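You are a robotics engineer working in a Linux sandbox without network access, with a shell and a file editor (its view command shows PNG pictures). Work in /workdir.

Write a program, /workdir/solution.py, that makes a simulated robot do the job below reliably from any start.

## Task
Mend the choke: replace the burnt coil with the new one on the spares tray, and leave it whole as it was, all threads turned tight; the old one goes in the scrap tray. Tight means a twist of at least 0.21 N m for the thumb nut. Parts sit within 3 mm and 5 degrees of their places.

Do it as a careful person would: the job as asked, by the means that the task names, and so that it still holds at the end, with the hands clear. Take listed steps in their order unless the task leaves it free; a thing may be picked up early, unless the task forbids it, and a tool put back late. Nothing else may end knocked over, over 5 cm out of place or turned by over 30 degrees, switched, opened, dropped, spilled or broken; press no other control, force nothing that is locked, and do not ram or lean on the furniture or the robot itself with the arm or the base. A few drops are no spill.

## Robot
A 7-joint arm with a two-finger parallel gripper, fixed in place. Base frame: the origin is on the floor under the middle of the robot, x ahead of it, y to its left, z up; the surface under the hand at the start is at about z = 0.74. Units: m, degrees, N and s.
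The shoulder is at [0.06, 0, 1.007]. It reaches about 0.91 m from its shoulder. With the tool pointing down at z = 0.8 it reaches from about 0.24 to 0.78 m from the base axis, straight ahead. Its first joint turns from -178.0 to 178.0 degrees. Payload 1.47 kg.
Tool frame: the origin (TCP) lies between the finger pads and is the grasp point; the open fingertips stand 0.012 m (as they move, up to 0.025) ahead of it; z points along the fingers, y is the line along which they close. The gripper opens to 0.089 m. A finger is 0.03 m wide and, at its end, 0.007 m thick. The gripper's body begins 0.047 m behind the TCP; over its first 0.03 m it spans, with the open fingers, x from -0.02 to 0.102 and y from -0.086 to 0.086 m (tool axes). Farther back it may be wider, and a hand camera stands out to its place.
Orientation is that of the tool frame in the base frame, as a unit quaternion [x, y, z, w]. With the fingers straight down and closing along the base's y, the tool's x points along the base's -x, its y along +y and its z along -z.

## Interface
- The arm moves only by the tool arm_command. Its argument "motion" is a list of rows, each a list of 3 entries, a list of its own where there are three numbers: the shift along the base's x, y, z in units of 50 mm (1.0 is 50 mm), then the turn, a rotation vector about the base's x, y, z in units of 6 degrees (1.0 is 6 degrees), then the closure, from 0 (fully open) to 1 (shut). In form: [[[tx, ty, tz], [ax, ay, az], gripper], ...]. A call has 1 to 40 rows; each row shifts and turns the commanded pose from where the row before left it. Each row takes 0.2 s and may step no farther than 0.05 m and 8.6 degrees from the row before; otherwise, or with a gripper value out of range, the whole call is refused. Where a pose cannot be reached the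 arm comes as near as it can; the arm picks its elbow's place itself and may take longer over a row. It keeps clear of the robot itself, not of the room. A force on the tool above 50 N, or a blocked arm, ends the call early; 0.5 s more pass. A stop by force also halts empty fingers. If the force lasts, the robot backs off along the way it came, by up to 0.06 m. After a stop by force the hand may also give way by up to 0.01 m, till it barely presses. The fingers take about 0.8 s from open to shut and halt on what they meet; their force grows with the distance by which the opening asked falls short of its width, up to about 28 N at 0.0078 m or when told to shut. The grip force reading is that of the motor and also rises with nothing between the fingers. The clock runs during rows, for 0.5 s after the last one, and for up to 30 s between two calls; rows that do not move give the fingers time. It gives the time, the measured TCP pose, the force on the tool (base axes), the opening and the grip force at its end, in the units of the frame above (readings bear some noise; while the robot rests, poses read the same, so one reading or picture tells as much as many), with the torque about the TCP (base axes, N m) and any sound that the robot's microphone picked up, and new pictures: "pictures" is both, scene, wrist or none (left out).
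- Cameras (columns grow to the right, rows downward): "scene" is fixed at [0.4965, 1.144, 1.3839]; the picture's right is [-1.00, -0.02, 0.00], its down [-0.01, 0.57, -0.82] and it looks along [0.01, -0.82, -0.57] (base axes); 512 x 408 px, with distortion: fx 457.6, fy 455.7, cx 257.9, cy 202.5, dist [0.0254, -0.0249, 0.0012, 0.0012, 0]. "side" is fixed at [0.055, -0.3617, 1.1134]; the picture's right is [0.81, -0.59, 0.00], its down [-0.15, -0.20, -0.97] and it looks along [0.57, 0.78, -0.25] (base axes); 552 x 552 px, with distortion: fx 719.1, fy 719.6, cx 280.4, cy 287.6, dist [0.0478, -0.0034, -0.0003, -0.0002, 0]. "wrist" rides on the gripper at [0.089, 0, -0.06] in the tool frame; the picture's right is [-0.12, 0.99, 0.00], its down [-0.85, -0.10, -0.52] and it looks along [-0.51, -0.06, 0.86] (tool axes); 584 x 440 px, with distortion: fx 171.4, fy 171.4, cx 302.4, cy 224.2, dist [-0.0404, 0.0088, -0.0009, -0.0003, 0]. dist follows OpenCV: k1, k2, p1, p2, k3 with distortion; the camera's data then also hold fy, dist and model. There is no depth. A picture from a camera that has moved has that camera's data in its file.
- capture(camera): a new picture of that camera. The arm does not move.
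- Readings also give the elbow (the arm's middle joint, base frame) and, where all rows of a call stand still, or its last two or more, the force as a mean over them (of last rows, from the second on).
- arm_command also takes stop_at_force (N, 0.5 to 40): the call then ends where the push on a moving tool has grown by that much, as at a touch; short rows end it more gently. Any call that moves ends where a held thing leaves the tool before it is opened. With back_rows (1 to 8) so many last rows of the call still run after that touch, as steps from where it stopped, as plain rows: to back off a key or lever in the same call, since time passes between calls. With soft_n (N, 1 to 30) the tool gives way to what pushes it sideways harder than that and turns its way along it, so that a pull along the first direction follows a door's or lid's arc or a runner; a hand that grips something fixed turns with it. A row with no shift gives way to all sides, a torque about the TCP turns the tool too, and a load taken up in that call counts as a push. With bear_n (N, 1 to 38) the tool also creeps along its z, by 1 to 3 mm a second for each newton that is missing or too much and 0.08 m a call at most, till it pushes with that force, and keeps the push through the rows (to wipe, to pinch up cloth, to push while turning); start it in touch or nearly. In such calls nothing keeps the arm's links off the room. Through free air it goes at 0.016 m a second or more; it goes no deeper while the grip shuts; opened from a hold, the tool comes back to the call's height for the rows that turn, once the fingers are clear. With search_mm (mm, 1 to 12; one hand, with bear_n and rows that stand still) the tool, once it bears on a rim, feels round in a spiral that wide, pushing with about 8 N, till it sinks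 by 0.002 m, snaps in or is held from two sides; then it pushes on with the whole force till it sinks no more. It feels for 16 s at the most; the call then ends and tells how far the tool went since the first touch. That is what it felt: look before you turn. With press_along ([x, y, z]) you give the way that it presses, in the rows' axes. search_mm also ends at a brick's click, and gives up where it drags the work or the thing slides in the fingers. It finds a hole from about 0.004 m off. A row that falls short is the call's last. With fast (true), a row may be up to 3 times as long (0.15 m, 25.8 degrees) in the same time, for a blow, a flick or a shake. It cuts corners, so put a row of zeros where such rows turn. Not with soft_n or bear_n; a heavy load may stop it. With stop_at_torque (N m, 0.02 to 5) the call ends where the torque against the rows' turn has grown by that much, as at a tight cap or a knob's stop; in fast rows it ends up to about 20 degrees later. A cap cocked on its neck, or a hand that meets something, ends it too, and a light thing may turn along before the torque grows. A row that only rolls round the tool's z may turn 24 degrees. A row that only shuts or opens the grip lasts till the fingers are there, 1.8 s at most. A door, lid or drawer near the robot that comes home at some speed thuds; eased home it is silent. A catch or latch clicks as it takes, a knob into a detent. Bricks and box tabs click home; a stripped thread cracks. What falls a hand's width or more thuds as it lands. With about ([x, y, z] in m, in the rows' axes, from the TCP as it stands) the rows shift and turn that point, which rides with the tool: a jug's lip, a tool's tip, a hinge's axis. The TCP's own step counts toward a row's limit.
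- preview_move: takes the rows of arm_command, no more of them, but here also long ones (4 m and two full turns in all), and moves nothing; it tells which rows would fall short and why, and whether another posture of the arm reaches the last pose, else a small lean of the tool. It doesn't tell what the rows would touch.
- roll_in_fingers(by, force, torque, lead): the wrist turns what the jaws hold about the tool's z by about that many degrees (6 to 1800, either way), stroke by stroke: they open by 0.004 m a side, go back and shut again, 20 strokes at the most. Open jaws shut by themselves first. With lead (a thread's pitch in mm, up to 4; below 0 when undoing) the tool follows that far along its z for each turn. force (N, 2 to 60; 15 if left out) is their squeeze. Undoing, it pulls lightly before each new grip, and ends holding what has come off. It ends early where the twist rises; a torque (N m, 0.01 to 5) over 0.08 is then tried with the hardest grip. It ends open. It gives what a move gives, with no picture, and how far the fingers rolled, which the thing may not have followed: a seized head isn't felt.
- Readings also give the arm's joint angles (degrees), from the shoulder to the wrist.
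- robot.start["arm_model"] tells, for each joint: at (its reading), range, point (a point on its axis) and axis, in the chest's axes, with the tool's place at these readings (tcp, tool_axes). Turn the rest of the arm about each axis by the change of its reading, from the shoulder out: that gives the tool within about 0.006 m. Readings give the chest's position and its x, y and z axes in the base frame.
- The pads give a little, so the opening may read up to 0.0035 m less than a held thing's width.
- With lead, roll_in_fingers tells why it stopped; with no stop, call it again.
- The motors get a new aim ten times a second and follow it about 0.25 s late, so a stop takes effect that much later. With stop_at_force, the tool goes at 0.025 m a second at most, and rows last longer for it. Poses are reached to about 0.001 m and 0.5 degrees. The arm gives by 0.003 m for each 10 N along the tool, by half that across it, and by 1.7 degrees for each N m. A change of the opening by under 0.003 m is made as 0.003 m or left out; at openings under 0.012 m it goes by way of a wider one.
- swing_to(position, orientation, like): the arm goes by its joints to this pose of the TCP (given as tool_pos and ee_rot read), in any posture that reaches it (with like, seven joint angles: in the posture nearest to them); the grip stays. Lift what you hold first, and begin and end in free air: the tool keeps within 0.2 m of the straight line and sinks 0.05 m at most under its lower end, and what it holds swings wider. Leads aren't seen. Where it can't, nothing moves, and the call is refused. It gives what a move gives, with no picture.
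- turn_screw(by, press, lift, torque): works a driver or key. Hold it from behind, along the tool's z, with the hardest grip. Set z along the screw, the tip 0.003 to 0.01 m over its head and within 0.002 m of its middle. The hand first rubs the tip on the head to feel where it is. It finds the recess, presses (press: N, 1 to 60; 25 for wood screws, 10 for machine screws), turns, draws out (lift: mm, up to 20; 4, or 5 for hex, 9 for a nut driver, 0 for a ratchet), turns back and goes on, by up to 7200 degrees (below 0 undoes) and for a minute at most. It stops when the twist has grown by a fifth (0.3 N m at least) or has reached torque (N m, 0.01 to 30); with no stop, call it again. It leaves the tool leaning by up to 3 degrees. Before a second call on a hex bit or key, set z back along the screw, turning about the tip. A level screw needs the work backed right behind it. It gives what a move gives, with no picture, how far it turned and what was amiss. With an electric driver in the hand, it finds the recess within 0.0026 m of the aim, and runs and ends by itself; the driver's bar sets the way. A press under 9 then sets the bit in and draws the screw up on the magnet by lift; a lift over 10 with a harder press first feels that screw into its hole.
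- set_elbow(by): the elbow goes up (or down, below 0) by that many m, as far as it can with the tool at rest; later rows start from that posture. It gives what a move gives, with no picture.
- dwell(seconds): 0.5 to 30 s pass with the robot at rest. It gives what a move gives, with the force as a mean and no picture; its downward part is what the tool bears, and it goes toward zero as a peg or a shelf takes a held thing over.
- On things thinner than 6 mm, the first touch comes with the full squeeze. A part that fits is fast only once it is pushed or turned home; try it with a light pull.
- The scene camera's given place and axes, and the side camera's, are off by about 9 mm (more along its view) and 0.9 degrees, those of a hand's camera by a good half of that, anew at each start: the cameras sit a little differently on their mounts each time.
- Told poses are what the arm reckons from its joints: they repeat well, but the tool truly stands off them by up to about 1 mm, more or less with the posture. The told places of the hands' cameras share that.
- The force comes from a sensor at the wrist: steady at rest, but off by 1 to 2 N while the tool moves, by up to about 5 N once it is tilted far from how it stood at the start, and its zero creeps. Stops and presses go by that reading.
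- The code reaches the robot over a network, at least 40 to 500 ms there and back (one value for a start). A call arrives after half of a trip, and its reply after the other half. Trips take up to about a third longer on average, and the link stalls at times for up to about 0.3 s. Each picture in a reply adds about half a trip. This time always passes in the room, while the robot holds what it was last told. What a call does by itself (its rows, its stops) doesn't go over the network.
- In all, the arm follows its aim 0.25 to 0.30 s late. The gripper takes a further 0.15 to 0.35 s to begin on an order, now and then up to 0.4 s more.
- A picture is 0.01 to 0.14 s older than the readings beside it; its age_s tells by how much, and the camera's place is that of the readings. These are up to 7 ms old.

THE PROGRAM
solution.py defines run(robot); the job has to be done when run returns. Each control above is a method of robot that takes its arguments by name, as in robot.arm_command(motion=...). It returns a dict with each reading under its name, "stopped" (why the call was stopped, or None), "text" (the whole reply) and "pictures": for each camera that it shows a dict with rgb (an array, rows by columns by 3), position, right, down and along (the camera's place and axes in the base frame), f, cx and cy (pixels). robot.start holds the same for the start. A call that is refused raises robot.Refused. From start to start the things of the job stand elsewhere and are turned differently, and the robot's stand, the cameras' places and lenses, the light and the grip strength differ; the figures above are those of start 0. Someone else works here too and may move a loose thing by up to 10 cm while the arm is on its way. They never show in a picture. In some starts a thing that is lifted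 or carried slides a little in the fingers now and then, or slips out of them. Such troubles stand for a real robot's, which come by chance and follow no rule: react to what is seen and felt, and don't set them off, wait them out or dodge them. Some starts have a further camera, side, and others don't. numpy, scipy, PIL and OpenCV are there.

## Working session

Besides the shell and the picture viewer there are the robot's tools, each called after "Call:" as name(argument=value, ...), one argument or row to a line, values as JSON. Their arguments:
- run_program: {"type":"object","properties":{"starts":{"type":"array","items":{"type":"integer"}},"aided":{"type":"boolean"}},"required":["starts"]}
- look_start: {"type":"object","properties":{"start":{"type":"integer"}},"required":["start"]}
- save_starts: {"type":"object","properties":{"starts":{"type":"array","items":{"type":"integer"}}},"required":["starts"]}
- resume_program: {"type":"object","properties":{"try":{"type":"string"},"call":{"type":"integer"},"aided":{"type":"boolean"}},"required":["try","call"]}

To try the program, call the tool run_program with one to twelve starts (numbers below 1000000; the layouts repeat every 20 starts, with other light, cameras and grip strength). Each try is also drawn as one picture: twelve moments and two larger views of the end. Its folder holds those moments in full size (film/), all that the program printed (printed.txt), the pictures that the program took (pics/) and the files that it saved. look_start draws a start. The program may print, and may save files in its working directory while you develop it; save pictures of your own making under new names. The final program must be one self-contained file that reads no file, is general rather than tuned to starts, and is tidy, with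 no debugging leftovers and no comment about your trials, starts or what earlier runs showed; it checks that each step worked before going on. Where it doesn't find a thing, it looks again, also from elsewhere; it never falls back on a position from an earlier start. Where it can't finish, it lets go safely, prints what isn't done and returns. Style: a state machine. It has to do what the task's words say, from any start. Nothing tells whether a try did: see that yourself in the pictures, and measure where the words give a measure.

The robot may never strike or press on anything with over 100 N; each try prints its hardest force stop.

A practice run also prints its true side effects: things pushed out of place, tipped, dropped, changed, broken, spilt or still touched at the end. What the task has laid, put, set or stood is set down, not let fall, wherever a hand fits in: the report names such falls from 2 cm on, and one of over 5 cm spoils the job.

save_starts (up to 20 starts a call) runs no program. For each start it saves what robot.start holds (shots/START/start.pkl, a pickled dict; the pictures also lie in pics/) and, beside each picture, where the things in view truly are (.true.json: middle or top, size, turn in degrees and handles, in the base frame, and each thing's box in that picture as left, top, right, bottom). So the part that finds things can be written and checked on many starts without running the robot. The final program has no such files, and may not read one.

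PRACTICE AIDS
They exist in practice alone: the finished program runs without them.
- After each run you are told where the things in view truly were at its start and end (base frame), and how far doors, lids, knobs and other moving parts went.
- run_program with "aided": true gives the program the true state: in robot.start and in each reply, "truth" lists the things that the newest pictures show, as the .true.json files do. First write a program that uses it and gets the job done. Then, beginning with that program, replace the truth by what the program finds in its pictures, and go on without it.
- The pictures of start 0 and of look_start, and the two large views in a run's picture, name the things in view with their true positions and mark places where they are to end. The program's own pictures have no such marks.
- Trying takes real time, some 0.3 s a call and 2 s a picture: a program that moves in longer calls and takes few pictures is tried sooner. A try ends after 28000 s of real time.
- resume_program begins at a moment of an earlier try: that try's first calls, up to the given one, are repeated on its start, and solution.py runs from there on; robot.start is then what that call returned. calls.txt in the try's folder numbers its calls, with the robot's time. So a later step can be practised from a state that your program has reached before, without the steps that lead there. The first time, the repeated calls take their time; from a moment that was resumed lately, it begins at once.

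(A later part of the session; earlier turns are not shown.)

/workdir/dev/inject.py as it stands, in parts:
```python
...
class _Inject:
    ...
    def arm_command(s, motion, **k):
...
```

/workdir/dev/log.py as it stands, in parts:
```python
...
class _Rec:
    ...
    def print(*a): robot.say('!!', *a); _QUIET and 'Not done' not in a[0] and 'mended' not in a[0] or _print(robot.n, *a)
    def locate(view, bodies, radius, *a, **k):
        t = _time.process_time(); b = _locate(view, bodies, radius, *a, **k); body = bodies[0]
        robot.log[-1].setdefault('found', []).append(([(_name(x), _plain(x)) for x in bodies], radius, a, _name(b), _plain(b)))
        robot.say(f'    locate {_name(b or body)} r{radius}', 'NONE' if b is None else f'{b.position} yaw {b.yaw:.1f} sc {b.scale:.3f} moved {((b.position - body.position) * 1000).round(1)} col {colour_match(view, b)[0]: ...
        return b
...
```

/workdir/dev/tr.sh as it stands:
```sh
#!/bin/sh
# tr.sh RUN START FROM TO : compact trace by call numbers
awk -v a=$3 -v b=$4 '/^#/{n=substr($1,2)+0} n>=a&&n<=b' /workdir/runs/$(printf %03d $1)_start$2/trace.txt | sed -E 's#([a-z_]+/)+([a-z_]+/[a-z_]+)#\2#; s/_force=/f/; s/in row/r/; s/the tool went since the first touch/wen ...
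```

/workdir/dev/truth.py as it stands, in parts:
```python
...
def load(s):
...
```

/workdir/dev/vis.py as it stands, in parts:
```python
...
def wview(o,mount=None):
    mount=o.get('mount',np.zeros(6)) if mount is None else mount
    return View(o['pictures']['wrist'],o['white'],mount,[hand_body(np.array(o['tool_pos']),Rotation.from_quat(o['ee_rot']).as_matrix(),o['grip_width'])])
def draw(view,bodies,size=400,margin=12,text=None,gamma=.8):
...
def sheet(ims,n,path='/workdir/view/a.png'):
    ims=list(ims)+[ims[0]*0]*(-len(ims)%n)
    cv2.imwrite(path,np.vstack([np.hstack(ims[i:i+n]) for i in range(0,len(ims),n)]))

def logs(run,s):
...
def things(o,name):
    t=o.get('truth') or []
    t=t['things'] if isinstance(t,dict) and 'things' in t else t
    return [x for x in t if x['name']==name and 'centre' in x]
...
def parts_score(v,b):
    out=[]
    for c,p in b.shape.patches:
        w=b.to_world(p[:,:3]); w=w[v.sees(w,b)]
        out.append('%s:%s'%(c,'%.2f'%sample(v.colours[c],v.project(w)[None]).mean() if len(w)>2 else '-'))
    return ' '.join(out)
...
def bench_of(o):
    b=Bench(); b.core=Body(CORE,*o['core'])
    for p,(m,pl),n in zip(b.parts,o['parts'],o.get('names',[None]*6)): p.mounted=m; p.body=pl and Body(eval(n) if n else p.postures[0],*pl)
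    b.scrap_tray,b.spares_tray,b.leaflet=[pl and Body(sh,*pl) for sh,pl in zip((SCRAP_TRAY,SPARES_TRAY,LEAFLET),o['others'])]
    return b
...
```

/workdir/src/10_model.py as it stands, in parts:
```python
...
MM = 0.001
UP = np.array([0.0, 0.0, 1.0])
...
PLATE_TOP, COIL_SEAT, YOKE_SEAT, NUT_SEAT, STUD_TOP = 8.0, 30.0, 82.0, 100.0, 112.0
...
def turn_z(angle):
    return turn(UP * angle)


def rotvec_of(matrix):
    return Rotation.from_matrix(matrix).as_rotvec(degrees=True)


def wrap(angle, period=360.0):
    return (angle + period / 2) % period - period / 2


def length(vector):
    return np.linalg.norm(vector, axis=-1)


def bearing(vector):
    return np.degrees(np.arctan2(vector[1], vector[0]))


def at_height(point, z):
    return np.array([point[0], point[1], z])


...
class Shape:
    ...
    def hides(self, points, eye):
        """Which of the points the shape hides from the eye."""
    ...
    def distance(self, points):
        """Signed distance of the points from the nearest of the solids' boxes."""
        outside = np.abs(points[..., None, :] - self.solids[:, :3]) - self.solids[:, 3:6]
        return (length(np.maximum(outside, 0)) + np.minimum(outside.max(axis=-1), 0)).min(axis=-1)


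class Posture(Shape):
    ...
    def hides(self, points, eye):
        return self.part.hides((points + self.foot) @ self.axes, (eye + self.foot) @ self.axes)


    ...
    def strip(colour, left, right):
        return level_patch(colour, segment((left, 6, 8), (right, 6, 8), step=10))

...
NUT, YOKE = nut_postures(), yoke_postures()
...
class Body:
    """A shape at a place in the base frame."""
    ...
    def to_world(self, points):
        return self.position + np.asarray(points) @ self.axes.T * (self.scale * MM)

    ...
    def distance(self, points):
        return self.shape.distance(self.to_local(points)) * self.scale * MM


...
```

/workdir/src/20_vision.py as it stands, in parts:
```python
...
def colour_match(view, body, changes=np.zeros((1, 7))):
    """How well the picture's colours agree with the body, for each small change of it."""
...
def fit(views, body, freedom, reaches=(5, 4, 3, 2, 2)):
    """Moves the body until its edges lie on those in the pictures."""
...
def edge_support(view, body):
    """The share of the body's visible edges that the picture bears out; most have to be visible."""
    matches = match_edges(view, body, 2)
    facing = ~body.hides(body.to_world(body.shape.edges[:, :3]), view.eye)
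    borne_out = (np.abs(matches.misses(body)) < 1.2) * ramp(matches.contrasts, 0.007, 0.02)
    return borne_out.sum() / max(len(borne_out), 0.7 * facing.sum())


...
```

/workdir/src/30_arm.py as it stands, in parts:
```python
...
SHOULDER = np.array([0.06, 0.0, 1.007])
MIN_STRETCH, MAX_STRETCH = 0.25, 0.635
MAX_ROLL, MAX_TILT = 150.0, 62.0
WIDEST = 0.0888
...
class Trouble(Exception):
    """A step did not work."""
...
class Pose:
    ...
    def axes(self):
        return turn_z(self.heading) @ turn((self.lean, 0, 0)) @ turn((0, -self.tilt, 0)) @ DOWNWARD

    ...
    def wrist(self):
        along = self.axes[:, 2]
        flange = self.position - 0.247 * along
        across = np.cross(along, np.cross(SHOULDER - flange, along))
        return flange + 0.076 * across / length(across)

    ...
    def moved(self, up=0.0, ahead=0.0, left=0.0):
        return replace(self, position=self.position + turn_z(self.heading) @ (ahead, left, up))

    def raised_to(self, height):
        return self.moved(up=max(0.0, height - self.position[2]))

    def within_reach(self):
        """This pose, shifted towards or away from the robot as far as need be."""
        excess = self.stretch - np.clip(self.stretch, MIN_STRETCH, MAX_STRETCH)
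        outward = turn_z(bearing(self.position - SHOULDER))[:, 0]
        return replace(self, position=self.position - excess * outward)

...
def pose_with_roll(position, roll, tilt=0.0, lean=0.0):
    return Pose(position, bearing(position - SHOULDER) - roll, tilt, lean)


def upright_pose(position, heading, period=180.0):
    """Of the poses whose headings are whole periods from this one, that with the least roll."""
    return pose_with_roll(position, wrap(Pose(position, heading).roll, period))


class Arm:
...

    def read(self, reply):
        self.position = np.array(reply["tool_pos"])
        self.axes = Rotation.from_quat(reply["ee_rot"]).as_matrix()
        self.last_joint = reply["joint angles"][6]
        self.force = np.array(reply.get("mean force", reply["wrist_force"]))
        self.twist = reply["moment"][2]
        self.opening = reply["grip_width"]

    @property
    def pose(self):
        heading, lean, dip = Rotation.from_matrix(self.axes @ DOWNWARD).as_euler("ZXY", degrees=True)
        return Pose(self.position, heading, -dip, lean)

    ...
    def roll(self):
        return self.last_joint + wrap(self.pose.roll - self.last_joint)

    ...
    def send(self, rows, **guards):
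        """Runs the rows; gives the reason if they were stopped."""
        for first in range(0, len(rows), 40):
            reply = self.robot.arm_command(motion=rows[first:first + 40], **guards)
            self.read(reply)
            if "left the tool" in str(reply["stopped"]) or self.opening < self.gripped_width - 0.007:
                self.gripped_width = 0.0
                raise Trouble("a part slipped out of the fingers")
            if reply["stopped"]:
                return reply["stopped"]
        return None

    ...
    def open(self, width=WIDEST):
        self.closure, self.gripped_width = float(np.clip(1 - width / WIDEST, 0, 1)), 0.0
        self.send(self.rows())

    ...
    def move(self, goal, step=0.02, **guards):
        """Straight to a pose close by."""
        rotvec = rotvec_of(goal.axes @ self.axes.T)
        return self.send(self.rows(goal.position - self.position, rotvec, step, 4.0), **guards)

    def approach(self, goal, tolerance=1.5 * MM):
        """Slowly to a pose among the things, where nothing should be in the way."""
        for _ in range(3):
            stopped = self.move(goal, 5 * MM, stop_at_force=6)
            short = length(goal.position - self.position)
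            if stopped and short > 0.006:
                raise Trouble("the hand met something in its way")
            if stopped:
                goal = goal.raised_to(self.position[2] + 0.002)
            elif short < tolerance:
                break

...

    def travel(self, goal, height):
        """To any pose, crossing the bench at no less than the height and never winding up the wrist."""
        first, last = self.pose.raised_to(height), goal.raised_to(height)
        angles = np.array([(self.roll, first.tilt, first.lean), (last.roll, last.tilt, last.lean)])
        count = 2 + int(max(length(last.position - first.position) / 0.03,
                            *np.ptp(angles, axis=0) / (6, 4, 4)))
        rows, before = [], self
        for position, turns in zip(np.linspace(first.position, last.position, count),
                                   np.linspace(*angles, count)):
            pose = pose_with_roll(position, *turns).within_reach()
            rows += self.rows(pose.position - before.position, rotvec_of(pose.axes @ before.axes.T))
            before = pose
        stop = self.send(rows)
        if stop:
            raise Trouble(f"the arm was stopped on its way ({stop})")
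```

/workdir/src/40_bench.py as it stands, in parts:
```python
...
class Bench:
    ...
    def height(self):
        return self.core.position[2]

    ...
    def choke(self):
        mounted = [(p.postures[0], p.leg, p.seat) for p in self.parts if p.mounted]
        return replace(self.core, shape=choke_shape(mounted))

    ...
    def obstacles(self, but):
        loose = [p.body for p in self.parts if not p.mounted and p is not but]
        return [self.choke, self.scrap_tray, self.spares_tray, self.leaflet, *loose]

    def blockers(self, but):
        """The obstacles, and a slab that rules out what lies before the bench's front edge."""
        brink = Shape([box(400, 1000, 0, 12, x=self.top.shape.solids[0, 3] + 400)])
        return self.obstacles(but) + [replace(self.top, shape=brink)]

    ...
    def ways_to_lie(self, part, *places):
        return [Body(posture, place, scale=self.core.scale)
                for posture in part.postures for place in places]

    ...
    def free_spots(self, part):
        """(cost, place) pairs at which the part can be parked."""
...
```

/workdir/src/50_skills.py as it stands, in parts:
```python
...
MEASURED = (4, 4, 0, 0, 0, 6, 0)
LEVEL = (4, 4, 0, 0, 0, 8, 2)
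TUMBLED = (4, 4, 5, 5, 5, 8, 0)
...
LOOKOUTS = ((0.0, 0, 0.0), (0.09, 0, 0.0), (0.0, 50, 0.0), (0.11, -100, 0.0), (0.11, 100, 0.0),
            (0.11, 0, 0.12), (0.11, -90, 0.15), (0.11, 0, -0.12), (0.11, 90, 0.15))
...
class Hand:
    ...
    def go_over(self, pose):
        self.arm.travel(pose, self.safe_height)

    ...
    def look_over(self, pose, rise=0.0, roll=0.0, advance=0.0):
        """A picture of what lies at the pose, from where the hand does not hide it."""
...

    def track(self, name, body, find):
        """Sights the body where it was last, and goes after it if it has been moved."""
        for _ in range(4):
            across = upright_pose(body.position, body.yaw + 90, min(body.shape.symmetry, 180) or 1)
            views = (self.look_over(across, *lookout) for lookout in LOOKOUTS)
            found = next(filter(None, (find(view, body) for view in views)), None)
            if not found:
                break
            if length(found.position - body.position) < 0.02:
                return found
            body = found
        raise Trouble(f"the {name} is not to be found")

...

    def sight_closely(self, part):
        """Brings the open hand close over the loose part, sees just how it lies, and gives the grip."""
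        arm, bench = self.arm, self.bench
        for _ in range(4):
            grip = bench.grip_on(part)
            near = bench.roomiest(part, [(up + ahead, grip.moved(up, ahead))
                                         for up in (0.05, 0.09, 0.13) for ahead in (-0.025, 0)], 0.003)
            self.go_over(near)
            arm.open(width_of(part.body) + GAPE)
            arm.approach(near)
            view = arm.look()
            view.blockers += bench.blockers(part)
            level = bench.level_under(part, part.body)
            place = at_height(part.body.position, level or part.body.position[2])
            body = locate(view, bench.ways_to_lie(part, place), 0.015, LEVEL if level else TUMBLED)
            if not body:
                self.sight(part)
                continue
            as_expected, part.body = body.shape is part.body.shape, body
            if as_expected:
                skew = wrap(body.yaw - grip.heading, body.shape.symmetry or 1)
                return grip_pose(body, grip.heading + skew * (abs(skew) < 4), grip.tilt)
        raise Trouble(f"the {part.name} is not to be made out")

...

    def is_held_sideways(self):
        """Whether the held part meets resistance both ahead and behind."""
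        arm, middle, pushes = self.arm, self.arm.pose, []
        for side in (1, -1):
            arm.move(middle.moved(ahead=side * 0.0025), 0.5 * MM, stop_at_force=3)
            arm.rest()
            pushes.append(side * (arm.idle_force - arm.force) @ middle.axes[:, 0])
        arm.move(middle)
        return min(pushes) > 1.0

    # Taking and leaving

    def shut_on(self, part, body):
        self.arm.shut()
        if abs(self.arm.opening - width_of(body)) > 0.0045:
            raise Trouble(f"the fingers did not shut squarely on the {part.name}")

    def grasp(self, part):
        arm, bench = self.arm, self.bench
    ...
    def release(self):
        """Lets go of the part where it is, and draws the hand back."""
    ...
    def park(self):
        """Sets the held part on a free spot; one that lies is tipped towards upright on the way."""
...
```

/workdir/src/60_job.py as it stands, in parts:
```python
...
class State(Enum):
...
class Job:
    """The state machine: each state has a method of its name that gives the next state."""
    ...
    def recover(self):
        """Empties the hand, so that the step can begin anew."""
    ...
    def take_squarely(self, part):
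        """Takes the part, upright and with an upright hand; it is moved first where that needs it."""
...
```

```bash
cd /workdir && sed -n 1,100p dev/vis.py | cut -c1-220
```

```text
import os; os.environ["OMP_NUM_THREADS"]=os.environ["OPENBLAS_NUM_THREADS"]="1"
import sys,pickle,glob,time,types
sys.path.insert(0,'/workdir/dev')
_m=types.ModuleType('sol'); sys.modules['sol']=_m
exec(compile(''.join(open(f).read() for f in sorted(glob.glob('/workdir/src/*.py'))),'sol','exec'),_m.__dict__)
from sol import *
np.set_printoptions(precision=4,suppress=True,linewidth=200)
WHOLE=choke_shape([(NUT[0],-35,100),(NUT[0],35,100),(YOKE[0],0,82),(GOOD_COIL[0],-35,30),(BURNT_COIL[0],35,30)])
def wview(o,mount=None):
    mount=o.get('mount',np.zeros(6)) if mount is None else mount
    return View(o['pictures']['wrist'],o['white'],mount,[hand_body(np.array(o['tool_pos']),Rotation.from_quat(o['ee_rot']).as_matrix(),o['grip_width'])])
def draw(view,bodies,size=400,margin=12,text=None,gamma=.8):
    if not isinstance(bodies,list): bodies=[bodies]
    P=[]
    for b in bodies:
        e=np.vstack([b.shape.edges,b.shape.loose_edges])
        if not len(e): e=np.vstack([p for c,p in b.shape.patches])
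        w=b.to_world(e[:,:3]); P.append(view.project(w[view.sees(w,b)]))
    P=np.vstack(P)
    if not len(P): P=np.array([[0,0],[500,400.]])
    c=(P.min(0)+P.max(0))/2; h=(P.max(0)-P.min(0)).max()/2+margin; k=size/2/h
    M=np.array([[k,0,size/2-k*c[0]],[0,k,size/2-k*c[1]]])
    im=cv2.warpAffine(np.clip(view.rgb[...,::-1]**gamma*230,0,255).astype(np.uint8),M,(size,size),flags=cv2.INTER_CUBIC)
    for p in P: cv2.circle(im,tuple(np.round((p*k+M[:,2])*16).astype(int).tolist()),14,(255,0,255),-1,cv2.LINE_AA,4)
    if text: cv2.putText(im,text,(3,16),0,.5,(0,255,255),1)
    return im
def sheet(ims,n,path='/workdir/view/a.png'):
    ims=list(ims)+[ims[0]*0]*(-len(ims)%n)
    cv2.imwrite(path,np.vstack([np.hstack(ims[i:i+n]) for i in range(0,len(ims),n)]))

def logs(run,s):
    L=pickle.load(open(f'/workdir/runs/{run:03d}_start{s}/log.pkl','rb'))
    if 'rgb' not in L[0]['pictures']['wrist']:
        for c in ('wrist','scene','side'):
            for o,f in zip([o for o in L if c in o['pictures']],sorted(glob.glob(f'/workdir/runs/{run:03d}_start{s}/pics/*_{c}.png'),key=lambda f:int(f.split('/')[-1].split('_')[0]))):
                o['pictures'][c]['rgb']=cv2.imread(f)[...,::-1]
    w=white_of(L[0]['pictures']['wrist'])
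    for o in L: o['white']=w
    return L
def things(o,name):
    t=o.get('truth') or []
    t=t['things'] if isinstance(t,dict) and 'things' in t else t
    return [x for x in t if x['name']==name and 'centre' in x]
def true_choke(o):
    c=things(o,'choke core')[0]; b=things(o,'burnt coil')[0]
    yaw=c['yaw']+180*(abs(wrap(bearing(np.subtract(b['centre'],c['centre']))-c['yaw']))>90)
    sc=(c['size'][0]+c['size'][1]+c['size'][2])/(.15+.084+.112)
    return Body(WHOLE,at_height(c['centre'],(c['foot_top_z'][0]+c['centre'][2]-.056*sc+c['foot_top_z'][1]-.112*sc)/3),turn_z(yaw),sc)
S12=(1,3,5,6,7,9,12,14,15,17,18,19)
def parts_score(v,b):
    out=[]
    for c,p in b.shape.patches:
        w=b.to_world(p[:,:3]); w=w[v.sees(w,b)]
        out.append('%s:%s'%(c,'%.2f'%sample(v.colours[c],v.project(w)[None]).mean() if len(w)>2 else '-'))
    return ' '.join(out)
def why(v,b,r,F,yr=180,n=2):
    R=[]
    for sc,t in search(v,b,r,.003,yr)[:n]:
        t2=refine([v],t,F); t3=fit([v],t2,F); R.append(t3)
        print('   cand %.2f'%sc,((t3.position-b.position)*1000).round(),'yaw %.0f %.0f %.0f sc %.3f'%(t.yaw,t2.yaw,t3.yaw,t3.scale/b.scale),'col %.2f edge %.2f'%(colour_match(v,t3)[0],edge_support(v,t3)),parts_score(v,t3
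    if not R: print('   no cand',parts_score(v,b))
    return R[0] if R else b

def bench_of(o):
    b=Bench(); b.core=Body(CORE,*o['core'])
    for p,(m,pl),n in zip(b.parts,o['parts'],o.get('names',[None]*6)): p.mounted=m; p.body=pl and Body(eval(n) if n else p.postures[0],*pl)
    b.scrap_tray,b.spares_tray,b.leaflet=[pl and Body(sh,*pl) for sh,pl in zip((SCRAP_TRAY,SPARES_TRAY,LEAFLET),o['others'])]
    return b
def tool(o): return np.array(o['tool_pos']),Rotation.from_quat(o['ee_rot']).as_matrix()
def carried(o):
    if o.get('held') is None: return None
    p,R=tool(o); h=o['hold']; return Body(eval(o['holdname']) if 'holdname' in o else Bench().parts[o['held']].postures[0],p+R@h[0],R@h[1],h[2])
def raw(o,text=None,size=None):
    im=np.ascontiguousarray(o['pictures']['wrist']['rgb'][...,::-1])
    if size: im=cv2.resize(im,(size,size*3//4),interpolation=cv2.INTER_AREA)
    if text: cv2.putText(im,text,(3,16),0,.5,(0,255,255),1)
    return im
def crop(o,c,half=.05,size=300,text=None,gamma=.8):
    v=wview(o); P=v.project(np.array(c)+np.array(list(product((-1,1),repeat=3)))*half*.6)
    if P.min()<-900: return np.zeros((size,size,3),np.uint8)
    c=(P.min(0)+P.max(0))/2; h=(P.max(0)-P.min(0)).max()/2; k=size/2/h
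    M=np.array([[k,0,size/2-k*c[0]],[0,k,size/2-k*c[1]]])
    im=cv2.warpAffine(np.clip(v.rgb[...,::-1]**gamma*230,0,255).astype(np.uint8),M,(size,size),flags=cv2.INTER_CUBIC)
    if text: cv2.putText(im,text,(3,16),0,.5,(0,255,255),1)
    return im
from itertools import product

def top_of(L):
    o=next(o for o in L if 'others' in o and o['others'][2] is not None and 'sweep' not in o['tag']); b=bench_of(o)
    return bench_top([wview(x,o['mount']) for x in L if 'sweep' in x['tag']],[b.core,b.scrap_tray,b.spares_tray,b.leaflet])
def pmap(f,items):
    import multiprocessing as mp
    cv2.setNumThreads(1)
    with mp.Pool(2) as P: return P.map(f,items,1)
```

```bash
cd /workdir && cat > dev/t11.py <<'E'
from vis import *
ims=[]
L=logs(17,26)
for n in (233,237):
    o=next(o for o in L if o['n']==n); b=bench_of(o); v=wview(o); print([ (t['centre'],t['yaw']) for t in things(o,'coil')])
    body=b.spare.body; v.blockers+=b.obstacles(b.spare)
    t=fit([v],body,TUMBLED); print(n,t.position,t.yaw,colour_match(v,t),edge_support(v,t),parts_score(v,t)); ims.append(draw(v,t,320,text=str(n)))
L=logs(17,33)
for o in [o for o in L if o['n']>278][:4]:
    b=bench_of(o); v=wview(o); v.blockers+=b.obstacles(b.yoke)
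    body=Body(YOKE[1],np.array([.403,.575,b.height]),turn_z(-163),b.core.scale)
    t=fit([v],body,TUMBLED); print(o['n'],t.position,t.yaw,colour_match(v,t),edge_support(v,t),parts_score(v,t)); ims.append(draw(v,t,320,text=str(o['n'])))
sheet(ims,3)
E
python3 dev/t11.py; dev/tr.sh 17 33 276 293 110 | grep -v PICT
```

```text
[]
233 [0.8195 0.1533 0.7386] 43.20159216439614 [0.3807] 0.32620665 white:0.03 yellow:0.00 not white:1.00 not white:-
[]
237 [0.8685 0.1713 0.7449] -11.629383054264567 [0.9864] 0.6236559 yellow:1.00 copper:0.98 copper:0.98
283 [0.4029 0.5758 0.7456] -162.79095388839738 [0.9701] 0.87146664 steel:1.00 not steel:0.94
285 [0.3982 0.5849 0.7445] -161.24969966901386 [0.7422] 0.98578197 steel:1.00 not steel:0.53
287 [0.4043 0.5702 0.7482] -163.8348533142591 [0.5574] 1.0 steel:1.00 not steel:0.27
289 [0.4019 0.5769 0.7455] -161.10027056404573 [0.9108] 0.9101704 steel:1.00 not steel:0.82
#276 t573.3 tare/rest 3  p[.4571,.5233,.7761] h53.1 t-.1,-.1 j6 F[-.1,.5,.3] M-.01 w.0464 g0 
#277 t575.3 shut/open 1  p[.4573,.5232,.776] h53.0 t.1,.1 j6 F[-.4,.5,.4] M-.01 w.0248 g21 
#278 t576.9 go_over/travel 16  p[.4634,.512,.9153] h56.8 t.1,.1 j0 F[.2,.2,-.4] M-.02 w.0 g15 r 5: the held th
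!! FIT_YOKE: a part slipped out of the fingers
#279 t578.5 release/open 1  p[.4629,.5122,.9155] h56.8 t.2,.1 j0 F[-.5,.4,.0] M-.02 w.0341 g0 
#280 t580.1 release/move 4  p[.4636,.5113,.9552] h56.8 t.2,.1 j-0 F[-.6,.2,.3] M-.01 w.0341 g0 
#281 t581.1 go_over/travel 2  p[.464,.511,.9552] h56.8 t.2,.1 j-0 F[-.4,.2,.4] M-.02 w.0341 g0 
#282 t583.2 go_over/travel 7  p[.4873,.3699,.9139] h14.8 t.0,-.1 j28 F[-.7,.5,.6] M-.01 w.0341 g0 
    locate CHOKE r.02 [.5367 .382  .7485] yaw -74.9 sc .956 moved [.2 .  . ] col .80 edge .80 .1s
#284 t586.6 go_over/travel 12  p[.4223,.5393,.9128] h-33.0 t-.0,.3 j90 F[-.3,.3,.4] M-.01 w.0341 g0 
    locate YOKE[0] r.02 NONE .0s
    locate YOKE[1] r.3 [.4058 .5743 .7493] yaw 15.8 sc .956 moved [-57.8  62.    .8] col .89 edge .84 2.5s
#286 t595.0 go_over/travel 25  p[.419,.5273,.914] h105.5 t-.2,-.0 j-40 F[-.4,.7,.2] M-.01 w.0341 g0 
    locate YOKE[1] r.02 NONE .1s
    locate YOKE[0] r.3 NONE 3.3s
    locate YOKE[1] r.07 [.4742 .3514 .8298] yaw -65.6 sc .956 moved [-62.5 -30.7  52.7] col .62 edge .71 5.7s
#288 t607.6 go_over/travel 13  p[.4291,.3306,.9138] h24.4 t.2,-.2 j19 F[-.6,.3,.6] M-.01 w.0341 g0 
    locate YOKE[1] r.02 NONE .1s
    locate YOKE[0] r.3 [.4068 .5643 .743 ] yaw 17.0 sc .956 moved [-67.4 212.9  -5.5] col .98 edge .69 2.9s
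#290 t614.1 go_over/travel 13  p[.4214,.5165,.9139] h107.2 t-.3,-.0 j-43 F[-.5,.3,.3] M-.01 w.0341 g0 
    locate YOKE[0] r.02 NONE .1s
    locate YOKE[0] r.3 NONE 3.3s
    locate YOKE[0] r.07 NONE 6.2s
#292 t625.4 go_over/travel 4  p[.4214,.5164,1.0035] h107.1 t.1,.2 j-44 F[-.1,.1,.1] M-.02 w.0341 g0 
    locate YOKE[0] r.02 NONE .0s
    locate YOKE[0] r.3 NONE 3.0s
    locate YOKE[1] r.07 [.5017 .3987 .779 ] yaw -76.7 sc .956 moved [-35.   16.6   1.9] col .84 edge .82 5.0s
!! FIT_YOKE: the yoke is not to be found
```

View /workdir/view/a.png

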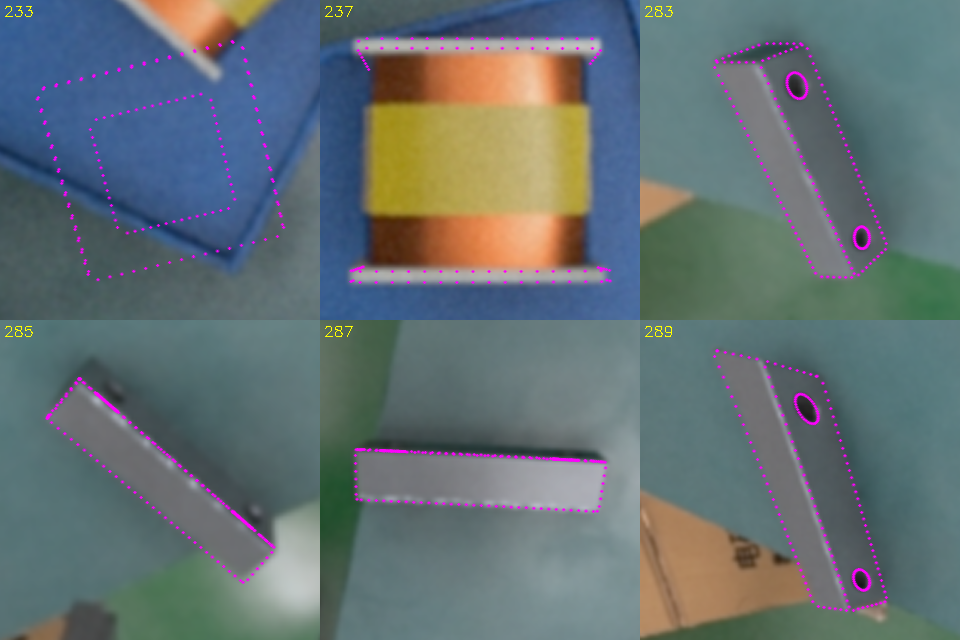

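```bash
cd /workdir && dev/tr.sh 17 26 333 372 128 | grep -v -e PICT -e '/rest'; grep '^!!' runs/017_start26/trace.txt | tail -6 | cut -c1-150
```

```text
    locate GOOD_COIL[1] r.015 [.8734 .1714 .7457] yaw -11.6 sc 1.019 moved [1.9 .4 . ] col .99 edge .69 .4s
#334 t673.6 approach/move 11 f6 p[.8663,.1726,.7894] h-11.5 t35.0,-.0 j21 F[-.2,-1.0,.2] M.09 w.0697 g0 
#335 t674.5 approach/move 1 f6 p[.8659,.1728,.7882] h-11.5 t35.0,-.0 j21 F[.0,-1.0,.2] M.09 w.0691 g0 
#337 t677.7 shut/open 1  p[.8659,.1728,.7883] h-11.5 t35.0,-.0 j21 F[.0,-1.0,.3] M.07 w.0504 g25 
#338 t682.7 go_over/travel 17  p[.5364,-.0117,.925] h-1.3 t35.1,-.1 j-36 F[-.2,-.9,-3.3] M.07 w.0504 g25 
#339 t689.3 set_down/move 26 f5 p[.5353,-.0113,.7969] h-1.8 t35.0,-.1 j-33 F[-.1,-1.0,-3.4] M.09 w.0504 g25 
#341 t692.5 set_down/ease 14 f3.0 p[.5357,-.0119,.7878] h-1.8 t35.0,-.1 j-33 F[-.2,-.6,-2.7] M.06 w.0504 g24 r 7: FORCE
#343 t694.6 set_down/ease 1  p[.5357,-.0119,.7878] h-1.8 t35.0,-.1 j-33 F[-.2,-.8,-3.2] M.07 w.0504 g25 
#344 t695.8 set_down/ease 10 f3.0 p[.5358,-.012,.7878] h-1.8 t35.0,-.1 j-33 F[-.1,-.8,-2.8] M.08 w.0504 g25 r 2: FORCE
#346 t698.3 release/open 1  p[.5359,-.012,.7879] h-1.8 t35.0,.0 j-33 F[-.3,-.9,-.8] M.09 w.0553 g0 
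#347 t699.8 release/move 4  p[.5125,-.0112,.8211] h-1.8 t35.0,.0 j-27 F[-.1,-.9,-.1] M.08 w.0553 g0 
#348 t703.7 go_over/travel 19  p[.5265,-.0356,.9055] h44.6 t17.2,-.0 j-176 F[-.2,-.3,-.2] M.0 w.0553 g0 
    locate GOOD_COIL[1] r.02 [ .5432 -.0124  .7417] yaw -1.4 sc 1.013 moved [-.3 -.2  . ] col 1.00 edge .80 .1s
#350 t705.1 go_over/travel 8  p[.5276,-.0362,.9069] h44.4 t17.1,.0 j-176 F[-.3,-.3,-.2] M.0 w.0553 g0 
    locate CHOKE r.02 NONE .0s
    locate CHOKE r.15 NONE .0s
#352 t706.5 go_over/travel 8  p[.5278,-.035,.908] h44.4 t16.7,.2 j-175 F[-.2,-.4,-.2] M.0 w.0553 g0 
    locate CHOKE r.02 [.7236 .0291 .7417] yaw 172.1 sc 1.011 moved [-.1  1.6  . ] col .65 edge .66 .0s
#354 t712.6 go_over/travel 26  p[.5452,.0377,.905] h-91.6 t.2,-.2 j-46 F[.2,-.4,-.1] M.0 w.0553 g0 
    locate GOOD_COIL[1] r.02 NONE .1s
    locate GOOD_COIL[0] r.3 NONE .8s
    locate GOOD_COIL[0] r.07 NONE .8s
#356 t716.2 go_over/travel 5  p[.5446,.0377,.9967] h-91.0 t.0,.3 j-51 F[.2,-.7,.0] M-.01 w.0553 g0 
    locate GOOD_COIL[1] r.02 NONE .1s
    locate GOOD_COIL[1] r.3 [ .5458 -.0085  .7428] yaw -1.4 sc 1.011 moved [2.5 3.9 1.1] col 1.00 edge .80 1.1s
#358 t721.7 go_over/travel 17  p[.5238,-.011,.9074] h-1.8 t-15.1,-.3 j-152 F[.2,-.4,-.1] M-.01 w.0553 g0 
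#359 t723.3 sight_closely/open 1  p[.5238,-.0108,.9073] h-1.8 t-15.1,-.2 j-151 F[.1,-.3,-.1] M-.01 w.0691 g0 
#360 t726.9 approach/move 15 f6 p[.5235,-.0094,.8337] h-1.3 t-15.3,.1 j-150 F[.0,-.4,-.2] M-.02 w.0691 g0 
    locate GOOD_COIL[1] r.015 [ .5441 -.012   .7417] yaw -1.9 sc 1.013 moved [-1.7 -3.5 -. ] col 1.00 edge .83 .5s
#362 t730.7 approach/move 12 f6 p[.5473,-.0106,.7832] h-1.7 t-15.1,.3 j-152 F[.1,-.7,.1] M-.04 w.0691 g0 
#363 t731.6 approach/move 1 f6 p[.5483,-.0128,.7834] h-1.6 t-14.8,-.2 j-153 F[.1,-.3,-.2] M-.02 w.0691 g0 
#364 t732.4 approach/move 1 f6 p[.5472,-.0127,.7831] h-2.2 t-14.8,-.2 j-152 F[.1,-.7,-.1] M-.04 w.0691 g0 
#366 t735.5 shut/open 1  p[.5467,-.0123,.7831] h-2.3 t-14.9,.1 j-152 F[-.0,-.7,.2] M-.04 w.0504 g25 
#367 t740.7 go_over/travel 24  p[.5395,-.0105,.9229] h-1.6 t46.1,-.1 j-169 F[-.4,-.8,.2] M.09 w.0 g18 r 20: the held thing left 
!! FIT_NEW_COIL: a part slipped out of the fingers
#368 t742.4 release/open 1  p[.5394,-.0105,.9229] h-1.7 t46.1,.0 j-169 F[-.3,-1.0,.2] M.11 w.0553 g0  heard=thud
#369 t744.0 release/move 4  p[.511,-.011,.951] h-1.9 t46.1,.2 j-157 F[-.3,-1.0,.3] M.1 w.0553 g0 
#370 t745.0 go_over/travel 2  p[.5328,-.0117,.9494] h-1.8 t46.1,.1 j-156 F[.0,-1.3,.3] M.13 w.0553 g0 
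#371 t750.8 go_over/travel 16  p[.717,-.0207,.908] h82.1 t.0,.0 j-101 F[-.2,-.7,.3] M.0 w.0553 g0 
    locate CHOKE r.02 [.7237 .0288 .7417] yaw 171.2 sc 1.011 moved [ .1 -.3  . ] col .82 edge .85 .1s
!! FIT_NEW_COIL: the new coil is not to be made out
!! FIT_NEW_COIL: a part slipped out of the fingers
!! FIT_NEW_COIL: the new coil is not to be found
!! FIT_NEW_COIL: the new coil is not to be made out
!! FIT_NEW_COIL: the new coil is not to be made out
!! Not done: FIT_NEW_COIL, FIT_YOKE, FIT_NUTS, INSPECT
```

```bash
cd /workdir && dev/tr.sh 17 37 240 244 110; sed -n 241,245p runs/017_start37/calls.txt | cut -c1-100; cat > solution.py <<'E'
import numpy as np
from scipy.spatial.transform import Rotation
def run(robot):
    o=robot.start; p=np.array(o['tool_pos']); print(p,o['joint angles'],o['elbow'])
    b=np.degrees(np.arctan2(p[1],p[0]-.06))
    o=robot.arm_command(motion=[[[0,0,(1.0-p[2])/.05/6],[0,0,0],.4]]*6); p=np.array(o['tool_pos']); print(p,o['joint angles'],o['elbow'])
    q=(Rotation.from_euler('z',b,degrees=True)*Rotation.from_matrix(np.diag([1.,-1,-1]))).as_quat()
    try:
        o=robot.swing_to(position=p.tolist(),orientation=q.tolist(),like=[b,10,0,110,0,60,0]); print(o['clock'],o['tool_pos'],o['joint angles'],o['elbow'],o['stopped'])
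    except robot.Refused as e: print('refused',e)
E
```

```text
#240 t489.7 ease/rest 3  p[.381,.3885,.8095] h50.7 t45.3,.1 j141 F[-1.0,.2,-2.2] M-.1 w.0488 g28 
#241 t491.2 release/open 1  p[.381,.3885,.8095] h50.7 t45.3,.1 j141 F[-1.1,.2,.1] M-.09 w.0585 g0 
#242 t492.8 release/move 5  p[.3625,.3662,.8371] h50.7 t45.2,.2 j146 F[-.9,.4,.7] M-.09 w.0585 g0 
#243 t496.5 go_over/travel 14  p[.3556,.3572,.912] h50.6 t.1,-.2 j155 F[-.5,.8,-.3] M.01 w.0585 g0 
#244 PICTURE 24 look_over/look
    locate GOOD_COIL[0] r.02 [.3867 .396  .7473] yaw 50.5 sc .992 moved [.1 .8 . ] col .78 edge .90 .1s
241 491.2 s arm_command
242 492.8 s arm_command
243 496.5 s arm_command
244 496.6 s capture
245 498.7 s arm_command
```

Call:
resume_program(
  try="017_start37",
  call=242,
)

```text
start 37: the program ran to its end; ended at 499 s after 2 calls; force stops 0; side effects: none; picture: runs/018_start37/film.png
truly, at the start (base frame, m): choke core middle [0.507, 0.315, 0.801], turned -55.0 degrees; coil middle [0.583, 0.651, 0.774], turned -165.0 degrees; coil middle [0.527, 0.287, 0.799], turned -55.0 degrees; yoke bar middle [0.507, 0.315, 0.836], turned -55.0 degrees; thumb nut middle [0.487, 0.343, 0.852], turned -55.0 degrees; thumb nut middle [0.526, 0.288, 0.852], turned -55.0 degrees; burnt coil middle [0.487, 0.343, 0.799], turned -55.0 degrees; scrap tray top [0.482, 0.082, 0.751], turned -89.0 degrees; scrap tray middle [0.482, 0.082, 0.762], turned -89.0 degrees
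truly, at the end (base frame, m): choke core middle [0.507, 0.315, 0.801], turned -55.0 degrees; coil middle [0.387, 0.396, 0.77], turned -129.0 degrees; coil middle [0.526, 0.288, 0.799], turned -55.0 degrees; yoke bar middle [0.387, 0.276, 0.756], turned -100.0 degrees; thumb nut middle [0.647, 0.196, 0.754], turned -43.0 degrees; thumb nut middle [0.427, 0.474, 0.754], turned -7.0 degrees; burnt coil middle [0.483, 0.083, 0.774], turned -180.0 degrees; scrap tray top [0.482, 0.082, 0.751], turned -89.0 degrees; scrap tray middle [0.482, 0.082, 0.762], turned -89.0 degrees; spares tray middle [0.585, 0.632, 0.752], turned -111.0 degrees
[0.3625 0.3663 0.8369] [-13.5, 12.9, 59.3, 138.1, -157.9, 10.6, 146.4] [0.16, 0.022, 1.287]
[0.3621 0.3664 1.0009] [-73.5, 37.4, 121.8, 146.4, -79.7, 24.2, 57.9] [0.1471, -0.1369, 1.256]
499.4 [0.3626, 0.3664, 1.0012] [42.8, 0.0, 7.6, 111.3, 0.1, 68.9, 0.2] [0.093, 0.0399, 1.2999] None
```

Call:
resume_program(
  try="017_start37",
  call=244,
)

```text
start 37: the program ran to its end; ended at 503 s after 2 calls; force stops 0; side effects: none; picture: runs/019_start37/film.png
truly, at the start (base frame, m): choke core middle [0.507, 0.315, 0.801], turned -55.0 degrees; coil middle [0.583, 0.651, 0.774], turned -165.0 degrees; coil middle [0.527, 0.287, 0.799], turned -55.0 degrees; yoke bar middle [0.507, 0.315, 0.836], turned -55.0 degrees; thumb nut middle [0.487, 0.343, 0.852], turned -55.0 degrees; thumb nut middle [0.526, 0.288, 0.852], turned -55.0 degrees; burnt coil middle [0.487, 0.343, 0.799], turned -55.0 degrees; scrap tray top [0.482, 0.082, 0.751], turned -89.0 degrees; scrap tray middle [0.482, 0.082, 0.762], turned -89.0 degrees
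truly, at the end (base frame, m): choke core middle [0.507, 0.315, 0.801], turned -55.0 degrees; coil middle [0.387, 0.396, 0.77], turned -129.0 degrees; coil middle [0.526, 0.288, 0.799], turned -55.0 degrees; yoke bar middle [0.387, 0.276, 0.756], turned -100.0 degrees; thumb nut middle [0.647, 0.196, 0.754], turned -43.0 degrees; thumb nut middle [0.427, 0.474, 0.754], turned -7.0 degrees; burnt coil middle [0.483, 0.083, 0.774], turned -180.0 degrees; scrap tray top [0.482, 0.082, 0.751], turned -89.0 degrees; scrap tray middle [0.482, 0.082, 0.762], turned -89.0 degrees; spares tray middle [0.585, 0.632, 0.752], turned -111.0 degrees
[0.3551 0.3573 0.9122] [-98.3, -39.4, 128.5, 85.8, -147.9, -70.2, 155.1] [0.1309, 0.2031, 1.213]
[0.3558 0.3566 1.0002] [-97.3, -39.1, 120.6, 74.6, -146.7, -84.0, 155.7] [0.1309, 0.1981, 1.2181]
502.9 [0.3557, 0.3565, 1.0001] [43.5, -2.4, 6.7, 114.1, 0.3, 68.2, -0.4] [0.0851, 0.032, 1.3021] None
```

```bash
cd /workdir && python3 - <<'E'
import pickle
for s,n in ((26,233),(33,285),(26,383)):
    L=pickle.load(open(f'runs/017_start{s}/log.pkl','rb'))
    o=next(o for o in L if o['n']>=n)
    for t in o['truth']:
        if 'coil' in t['name'] or 'yoke' in t['name']: print(s,str(t)[:260])
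E
```

```text
33 {'name': 'coil', 'centre': [0.527, 0.416, 0.799], 'size': [0.048, 0.048, 0.046], 'yaw': -75.0, 'tilt': 2, 'foot_top_z': [0.775, 0.823]}
33 {'name': 'coil', 'centre': [0.545, 0.351, 0.799], 'size': [0.048, 0.048, 0.046], 'yaw': -165.0, 'tilt': 2, 'foot_top_z': [0.775, 0.823]}
33 {'name': 'yoke bar', 'centre': [0.403, 0.575, 0.76], 'size': [0.092, 0.025, 0.017], 'yaw': -163.0, 'tilt': 90, 'foot_top_z': [0.748, 0.773]}
33 {'name': 'burnt coil', 'centre': [0.625, 0.118, 0.775], 'size': [0.048, 0.048, 0.046], 'yaw': -174.0, 'tilt': 0, 'foot_top_z': [0.752, 0.798]}
```

```bash
cd /workdir && cp -r src dev/src_run017 && cat > dev/ed.py <<'E'
def sub(path, *pairs):
    path='/workdir/'+path; s=open(path).read()
    for a,b in zip(pairs[::2],pairs[1::2]):
        assert s.count(a)==1,(path,s.count(a),a[:70])
        s=s.replace(a,b)
    open(path,'w').write(s)
def between(path,a,b,new):
    path='/workdir/'+path; s=open(path).read()
    assert s.count(a)==1,(s.count(a),a); i=s.index(a); j=s.index(b,i+1) if b else len(s)
    open(path,'w').write(s[:i]+new+s[j:])
E
cd dev && python3 - <<'E'
from ed import *
sub('src/10_model.py','''        return self.part.hides((points + self.foot) @ self.axes, (eye + self.foot) @ self.axes)
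''','''        """The mouths of its bores count as hidden when they are seen nearly edge-on."""
        points, eye = (points + self.foot) @ self.axes, (eye + self.foot) @ self.axes
        at_bore = np.all(np.abs(points[:, :2]) < self.part.solids[0, 3:5] - 6, axis=1)
        edge_on = np.abs(eye - points)[:, 2] < 0.35 * length(eye - points)
        return self.part.hides(points, eye) | (at_bore & edge_on)
''')
sub('src/30_arm.py','''        self.last_joint = reply["joint angles"][6]
''','''        self.joints = reply["joint angles"]
''','''        self.opening = reply["grip_width"]
''','''        self.opening = reply["grip_width"]
        if "left the tool" in str(reply.get("stopped")) or self.opening < self.gripped_width - 0.007:
            self.gripped_width = 0.0
            raise Trouble("a part slipped out of the fingers")
        return reply.get("stopped")
''','''    def read(self, reply):
''','''    def read(self, reply):
        """Takes in a move's readings; gives the reason if it was stopped."""
''','self.last_joint + wrap(self.pose.roll - self.last_joint)','self.joints[6] + wrap(self.pose.roll - self.joints[6])',
'''            reply = self.robot.arm_command(motion=rows[first:first + 40], **guards)
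            self.read(reply)
            if "left the tool" in str(reply["stopped"]) or self.opening < self.gripped_width - 0.007:
                self.gripped_width = 0.0
                raise Trouble("a part slipped out of the fingers")
            if reply["stopped"]:
                return reply["stopped"]
''','''            if stop := self.read(self.robot.arm_command(motion=rows[first:first + 40], **guards)):
                return stop
''','''            if stopped and short > 0.006:
                raise Trouble("the hand met something in its way")
''','''            if short > 0.006:
                raise Trouble("the hand did not get to its place")
''','MAX_ROLL, MAX_TILT = 150.0, 62.0','MAX_ROLL, MAX_TILT, STEEP_TILT = 150.0, 62.0, 37.0')
between('src/30_arm.py','    def travel(self',None,'''    def glide(self, goal, height):
        """Straight to a pose, at no less than the height and never winding up the wrist."""
        first, last = self.pose.raised_to(height), goal.raised_to(height)
        angles = np.array([(self.roll, first.tilt, first.lean), (last.roll, last.tilt, last.lean)])
        count = 2 + int(max(length(last.position - first.position) / 0.03,
                            *np.ptp(angles, axis=0) / (6, 4, 4)))
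        rows, before = [], self
        for position, turns in zip(np.linspace(first.position, last.position, count),
                                   np.linspace(*angles, count)):
            pose = pose_with_roll(position, *turns).within_reach()
            rows += self.rows(pose.position - before.position, rotvec_of(pose.axes @ before.axes.T))
            before = pose
        if stop := self.send(rows):
            raise Trouble(f"the arm was stopped on its way ({stop})")

    def swing(self, goal):
        """By the joints to a pose, which it takes with the elbow up and the forearm untwisted."""
        like = [bearing(goal.position - SHOULDER), 20, 0, 100, 0, 55 - goal.tilt, goal.roll]
        with suppress(self.robot.Refused):
            self.read(self.robot.swing_to(
                position=goal.position.tolist(), like=[float(angle) for angle in like],
                orientation=Rotation.from_matrix(goal.axes).as_quat().tolist()))

    def travel(self, goal, height):
        """To any pose, crossing the bench at no less than the height.

        A straight move with a steeply tilted hand can turn the forearm over, so there the arm swings.
        """
        if max(self.pose.tilt, goal.tilt) > STEEP_TILT or abs(self.joints[4]) > 100:
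            self.glide(self.pose, height + 0.05)
            self.swing(goal.raised_to(height + 0.05).within_reach())
        self.glide(goal, height)
''')
between('src/50_skills.py','    def is_held_sideways','    # Taking and leaving','''    def is_held_sideways(self):
        """Whether the held part meets resistance both ahead and behind."""
        middle = self.arm.pose
        return all(self.arm.move(middle.moved(ahead=side * 0.004), 0.5 * MM, stop_at_force=2.5)
                   for side in (1, -1))

''')
between('src/50_skills.py','    def track(self','    def sight_closely','''    def track(self, name, body, *finders):
        """Sights the body where it was last, and goes after it if it has been moved."""
        for find in finders:
            for _ in range(4):
                across = upright_pose(body.position, body.yaw + 90, min(body.shape.symmetry, 180) or 1)
                views = (self.look_over(across, *lookout) for lookout in LOOKOUTS)
                found = next(filter(None, (find(view, body) for view in views)), None)
                if not found:
                    break
                if length(found.position - body.position) < 0.02:
                    return found
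                body = found
        raise Trouble(f"the {name} is not to be found")

    def sight_choke(self, freedom=MEASURED):
        def find(view, choke):
            return locate(view, [choke], 0.02, freedom, 10) or locate(view, [choke], 0.15, freedom)

        self.bench.core = self.track("choke", self.bench.choke, find)

    def sight(self, part):
        """Finds the loose part where it was left, or else however it lies on the bench or the choke."""
        bench = self.bench

        def find_on_bench(view, body):
            view.blockers += bench.blockers(part)
            floor = at_height(body.position, bench.height)
            return (locate(view, [body], 0.02, LEVEL, 10)
                    or locate(view, bench.ways_to_lie(part, floor), 0.3, TUMBLED))

        def find_on_choke(view, _):
            view.blockers += bench.blockers(part)
            ledges = [bench.core.to_world((0, 0, height)) for height in (COIL_SEAT, YOKE_SEAT, NUT_SEAT)]
            return locate(view, bench.ways_to_lie(part, *ledges), 0.07, TUMBLED)

        part.body = self.track(part.name, part.body, find_on_bench, find_on_choke)

''')
E
cat > /workdir/dev/exercise.py <<'E'

# ---- DEV ONLY: lets parts fall, again and again, to practise the recovery
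_QUIET = True; _ROUNDS = 12
def _drop(j, part, rng):
    arm, hand, bench = j.arm, j.hand, j.bench
    j.take_squarely(part)
    spots = sorted(bench.free_spots(part), key=lambda s: s[0] + 3 * bench.top.distance(s[1]))[:25]
    place = spots[rng.integers(len(spots))][1]
    if rng.random() < .3: place = place + (bench.core.position - place) * rng.uniform(.3, 1)
    hand.go_over(pose_with_roll(place, rng.uniform(-90, 90)))
    if length(place - bench.core.position) > .14: arm.move(arm.pose.moved(up=-rng.uniform(0, .08)))
    rv = turn_z(rng.uniform(0, 360)) @ (rng.uniform(10, 40), 0, 0)
    arm.send(arm.rows(.01 * UP, rv)); arm.open(arm.opening + .02); arm.send(arm.rows(.01 * UP, -rv))
    hand.release(); hand.go_over(arm.pose)
def _exercise(j):
    b = j.bench; rng = np.random.default_rng(int(abs(np.sum(j.robot.start['pictures']['wrist']['rgb']))) + _SEED)
    parts = [b.spare, b.yoke, b.nuts[0], b.nuts[1]]; out = []
    for i in range(_ROUNDS):
        if not parts or j.robot.last['clock'] > _UNTIL: break
        part = parts[i % len(parts)]; dropped = False; fails = 0; t0 = j.robot.last['clock']; n0 = j.robot.n
        while fails < 4:
            try:
                if fails: j.recover()
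                if not dropped: _drop(j, part, rng); dropped = True; n0 = j.robot.n; t0 = j.robot.last['clock']; print('DROPPED ' + part.name)
                j.take_squarely(part); j.hand.park(); break
            except (Trouble, j.robot.Refused) as e: print(f'EX: {e}'); fails += 1
        out.append(f"{part.name[-4:].strip()}#{n0}:{'LOST' if fails == 4 else fails}/{j.robot.last['clock'] - t0:.0f}s"); print('RESULT ' + out[-1])
        if fails == 4:
            parts.remove(part)
            with suppress(Trouble): j.recover()
    _sys.stdout.write(' '.join(out) + '\n')
    return State.DONE
_SEED = 0; _UNTIL = 2000
Job.fit_new_coil = _exercise
E
cd /workdir; dev/mk.sh dev dev/quiet.py
```

```text
1593 solution.py
```

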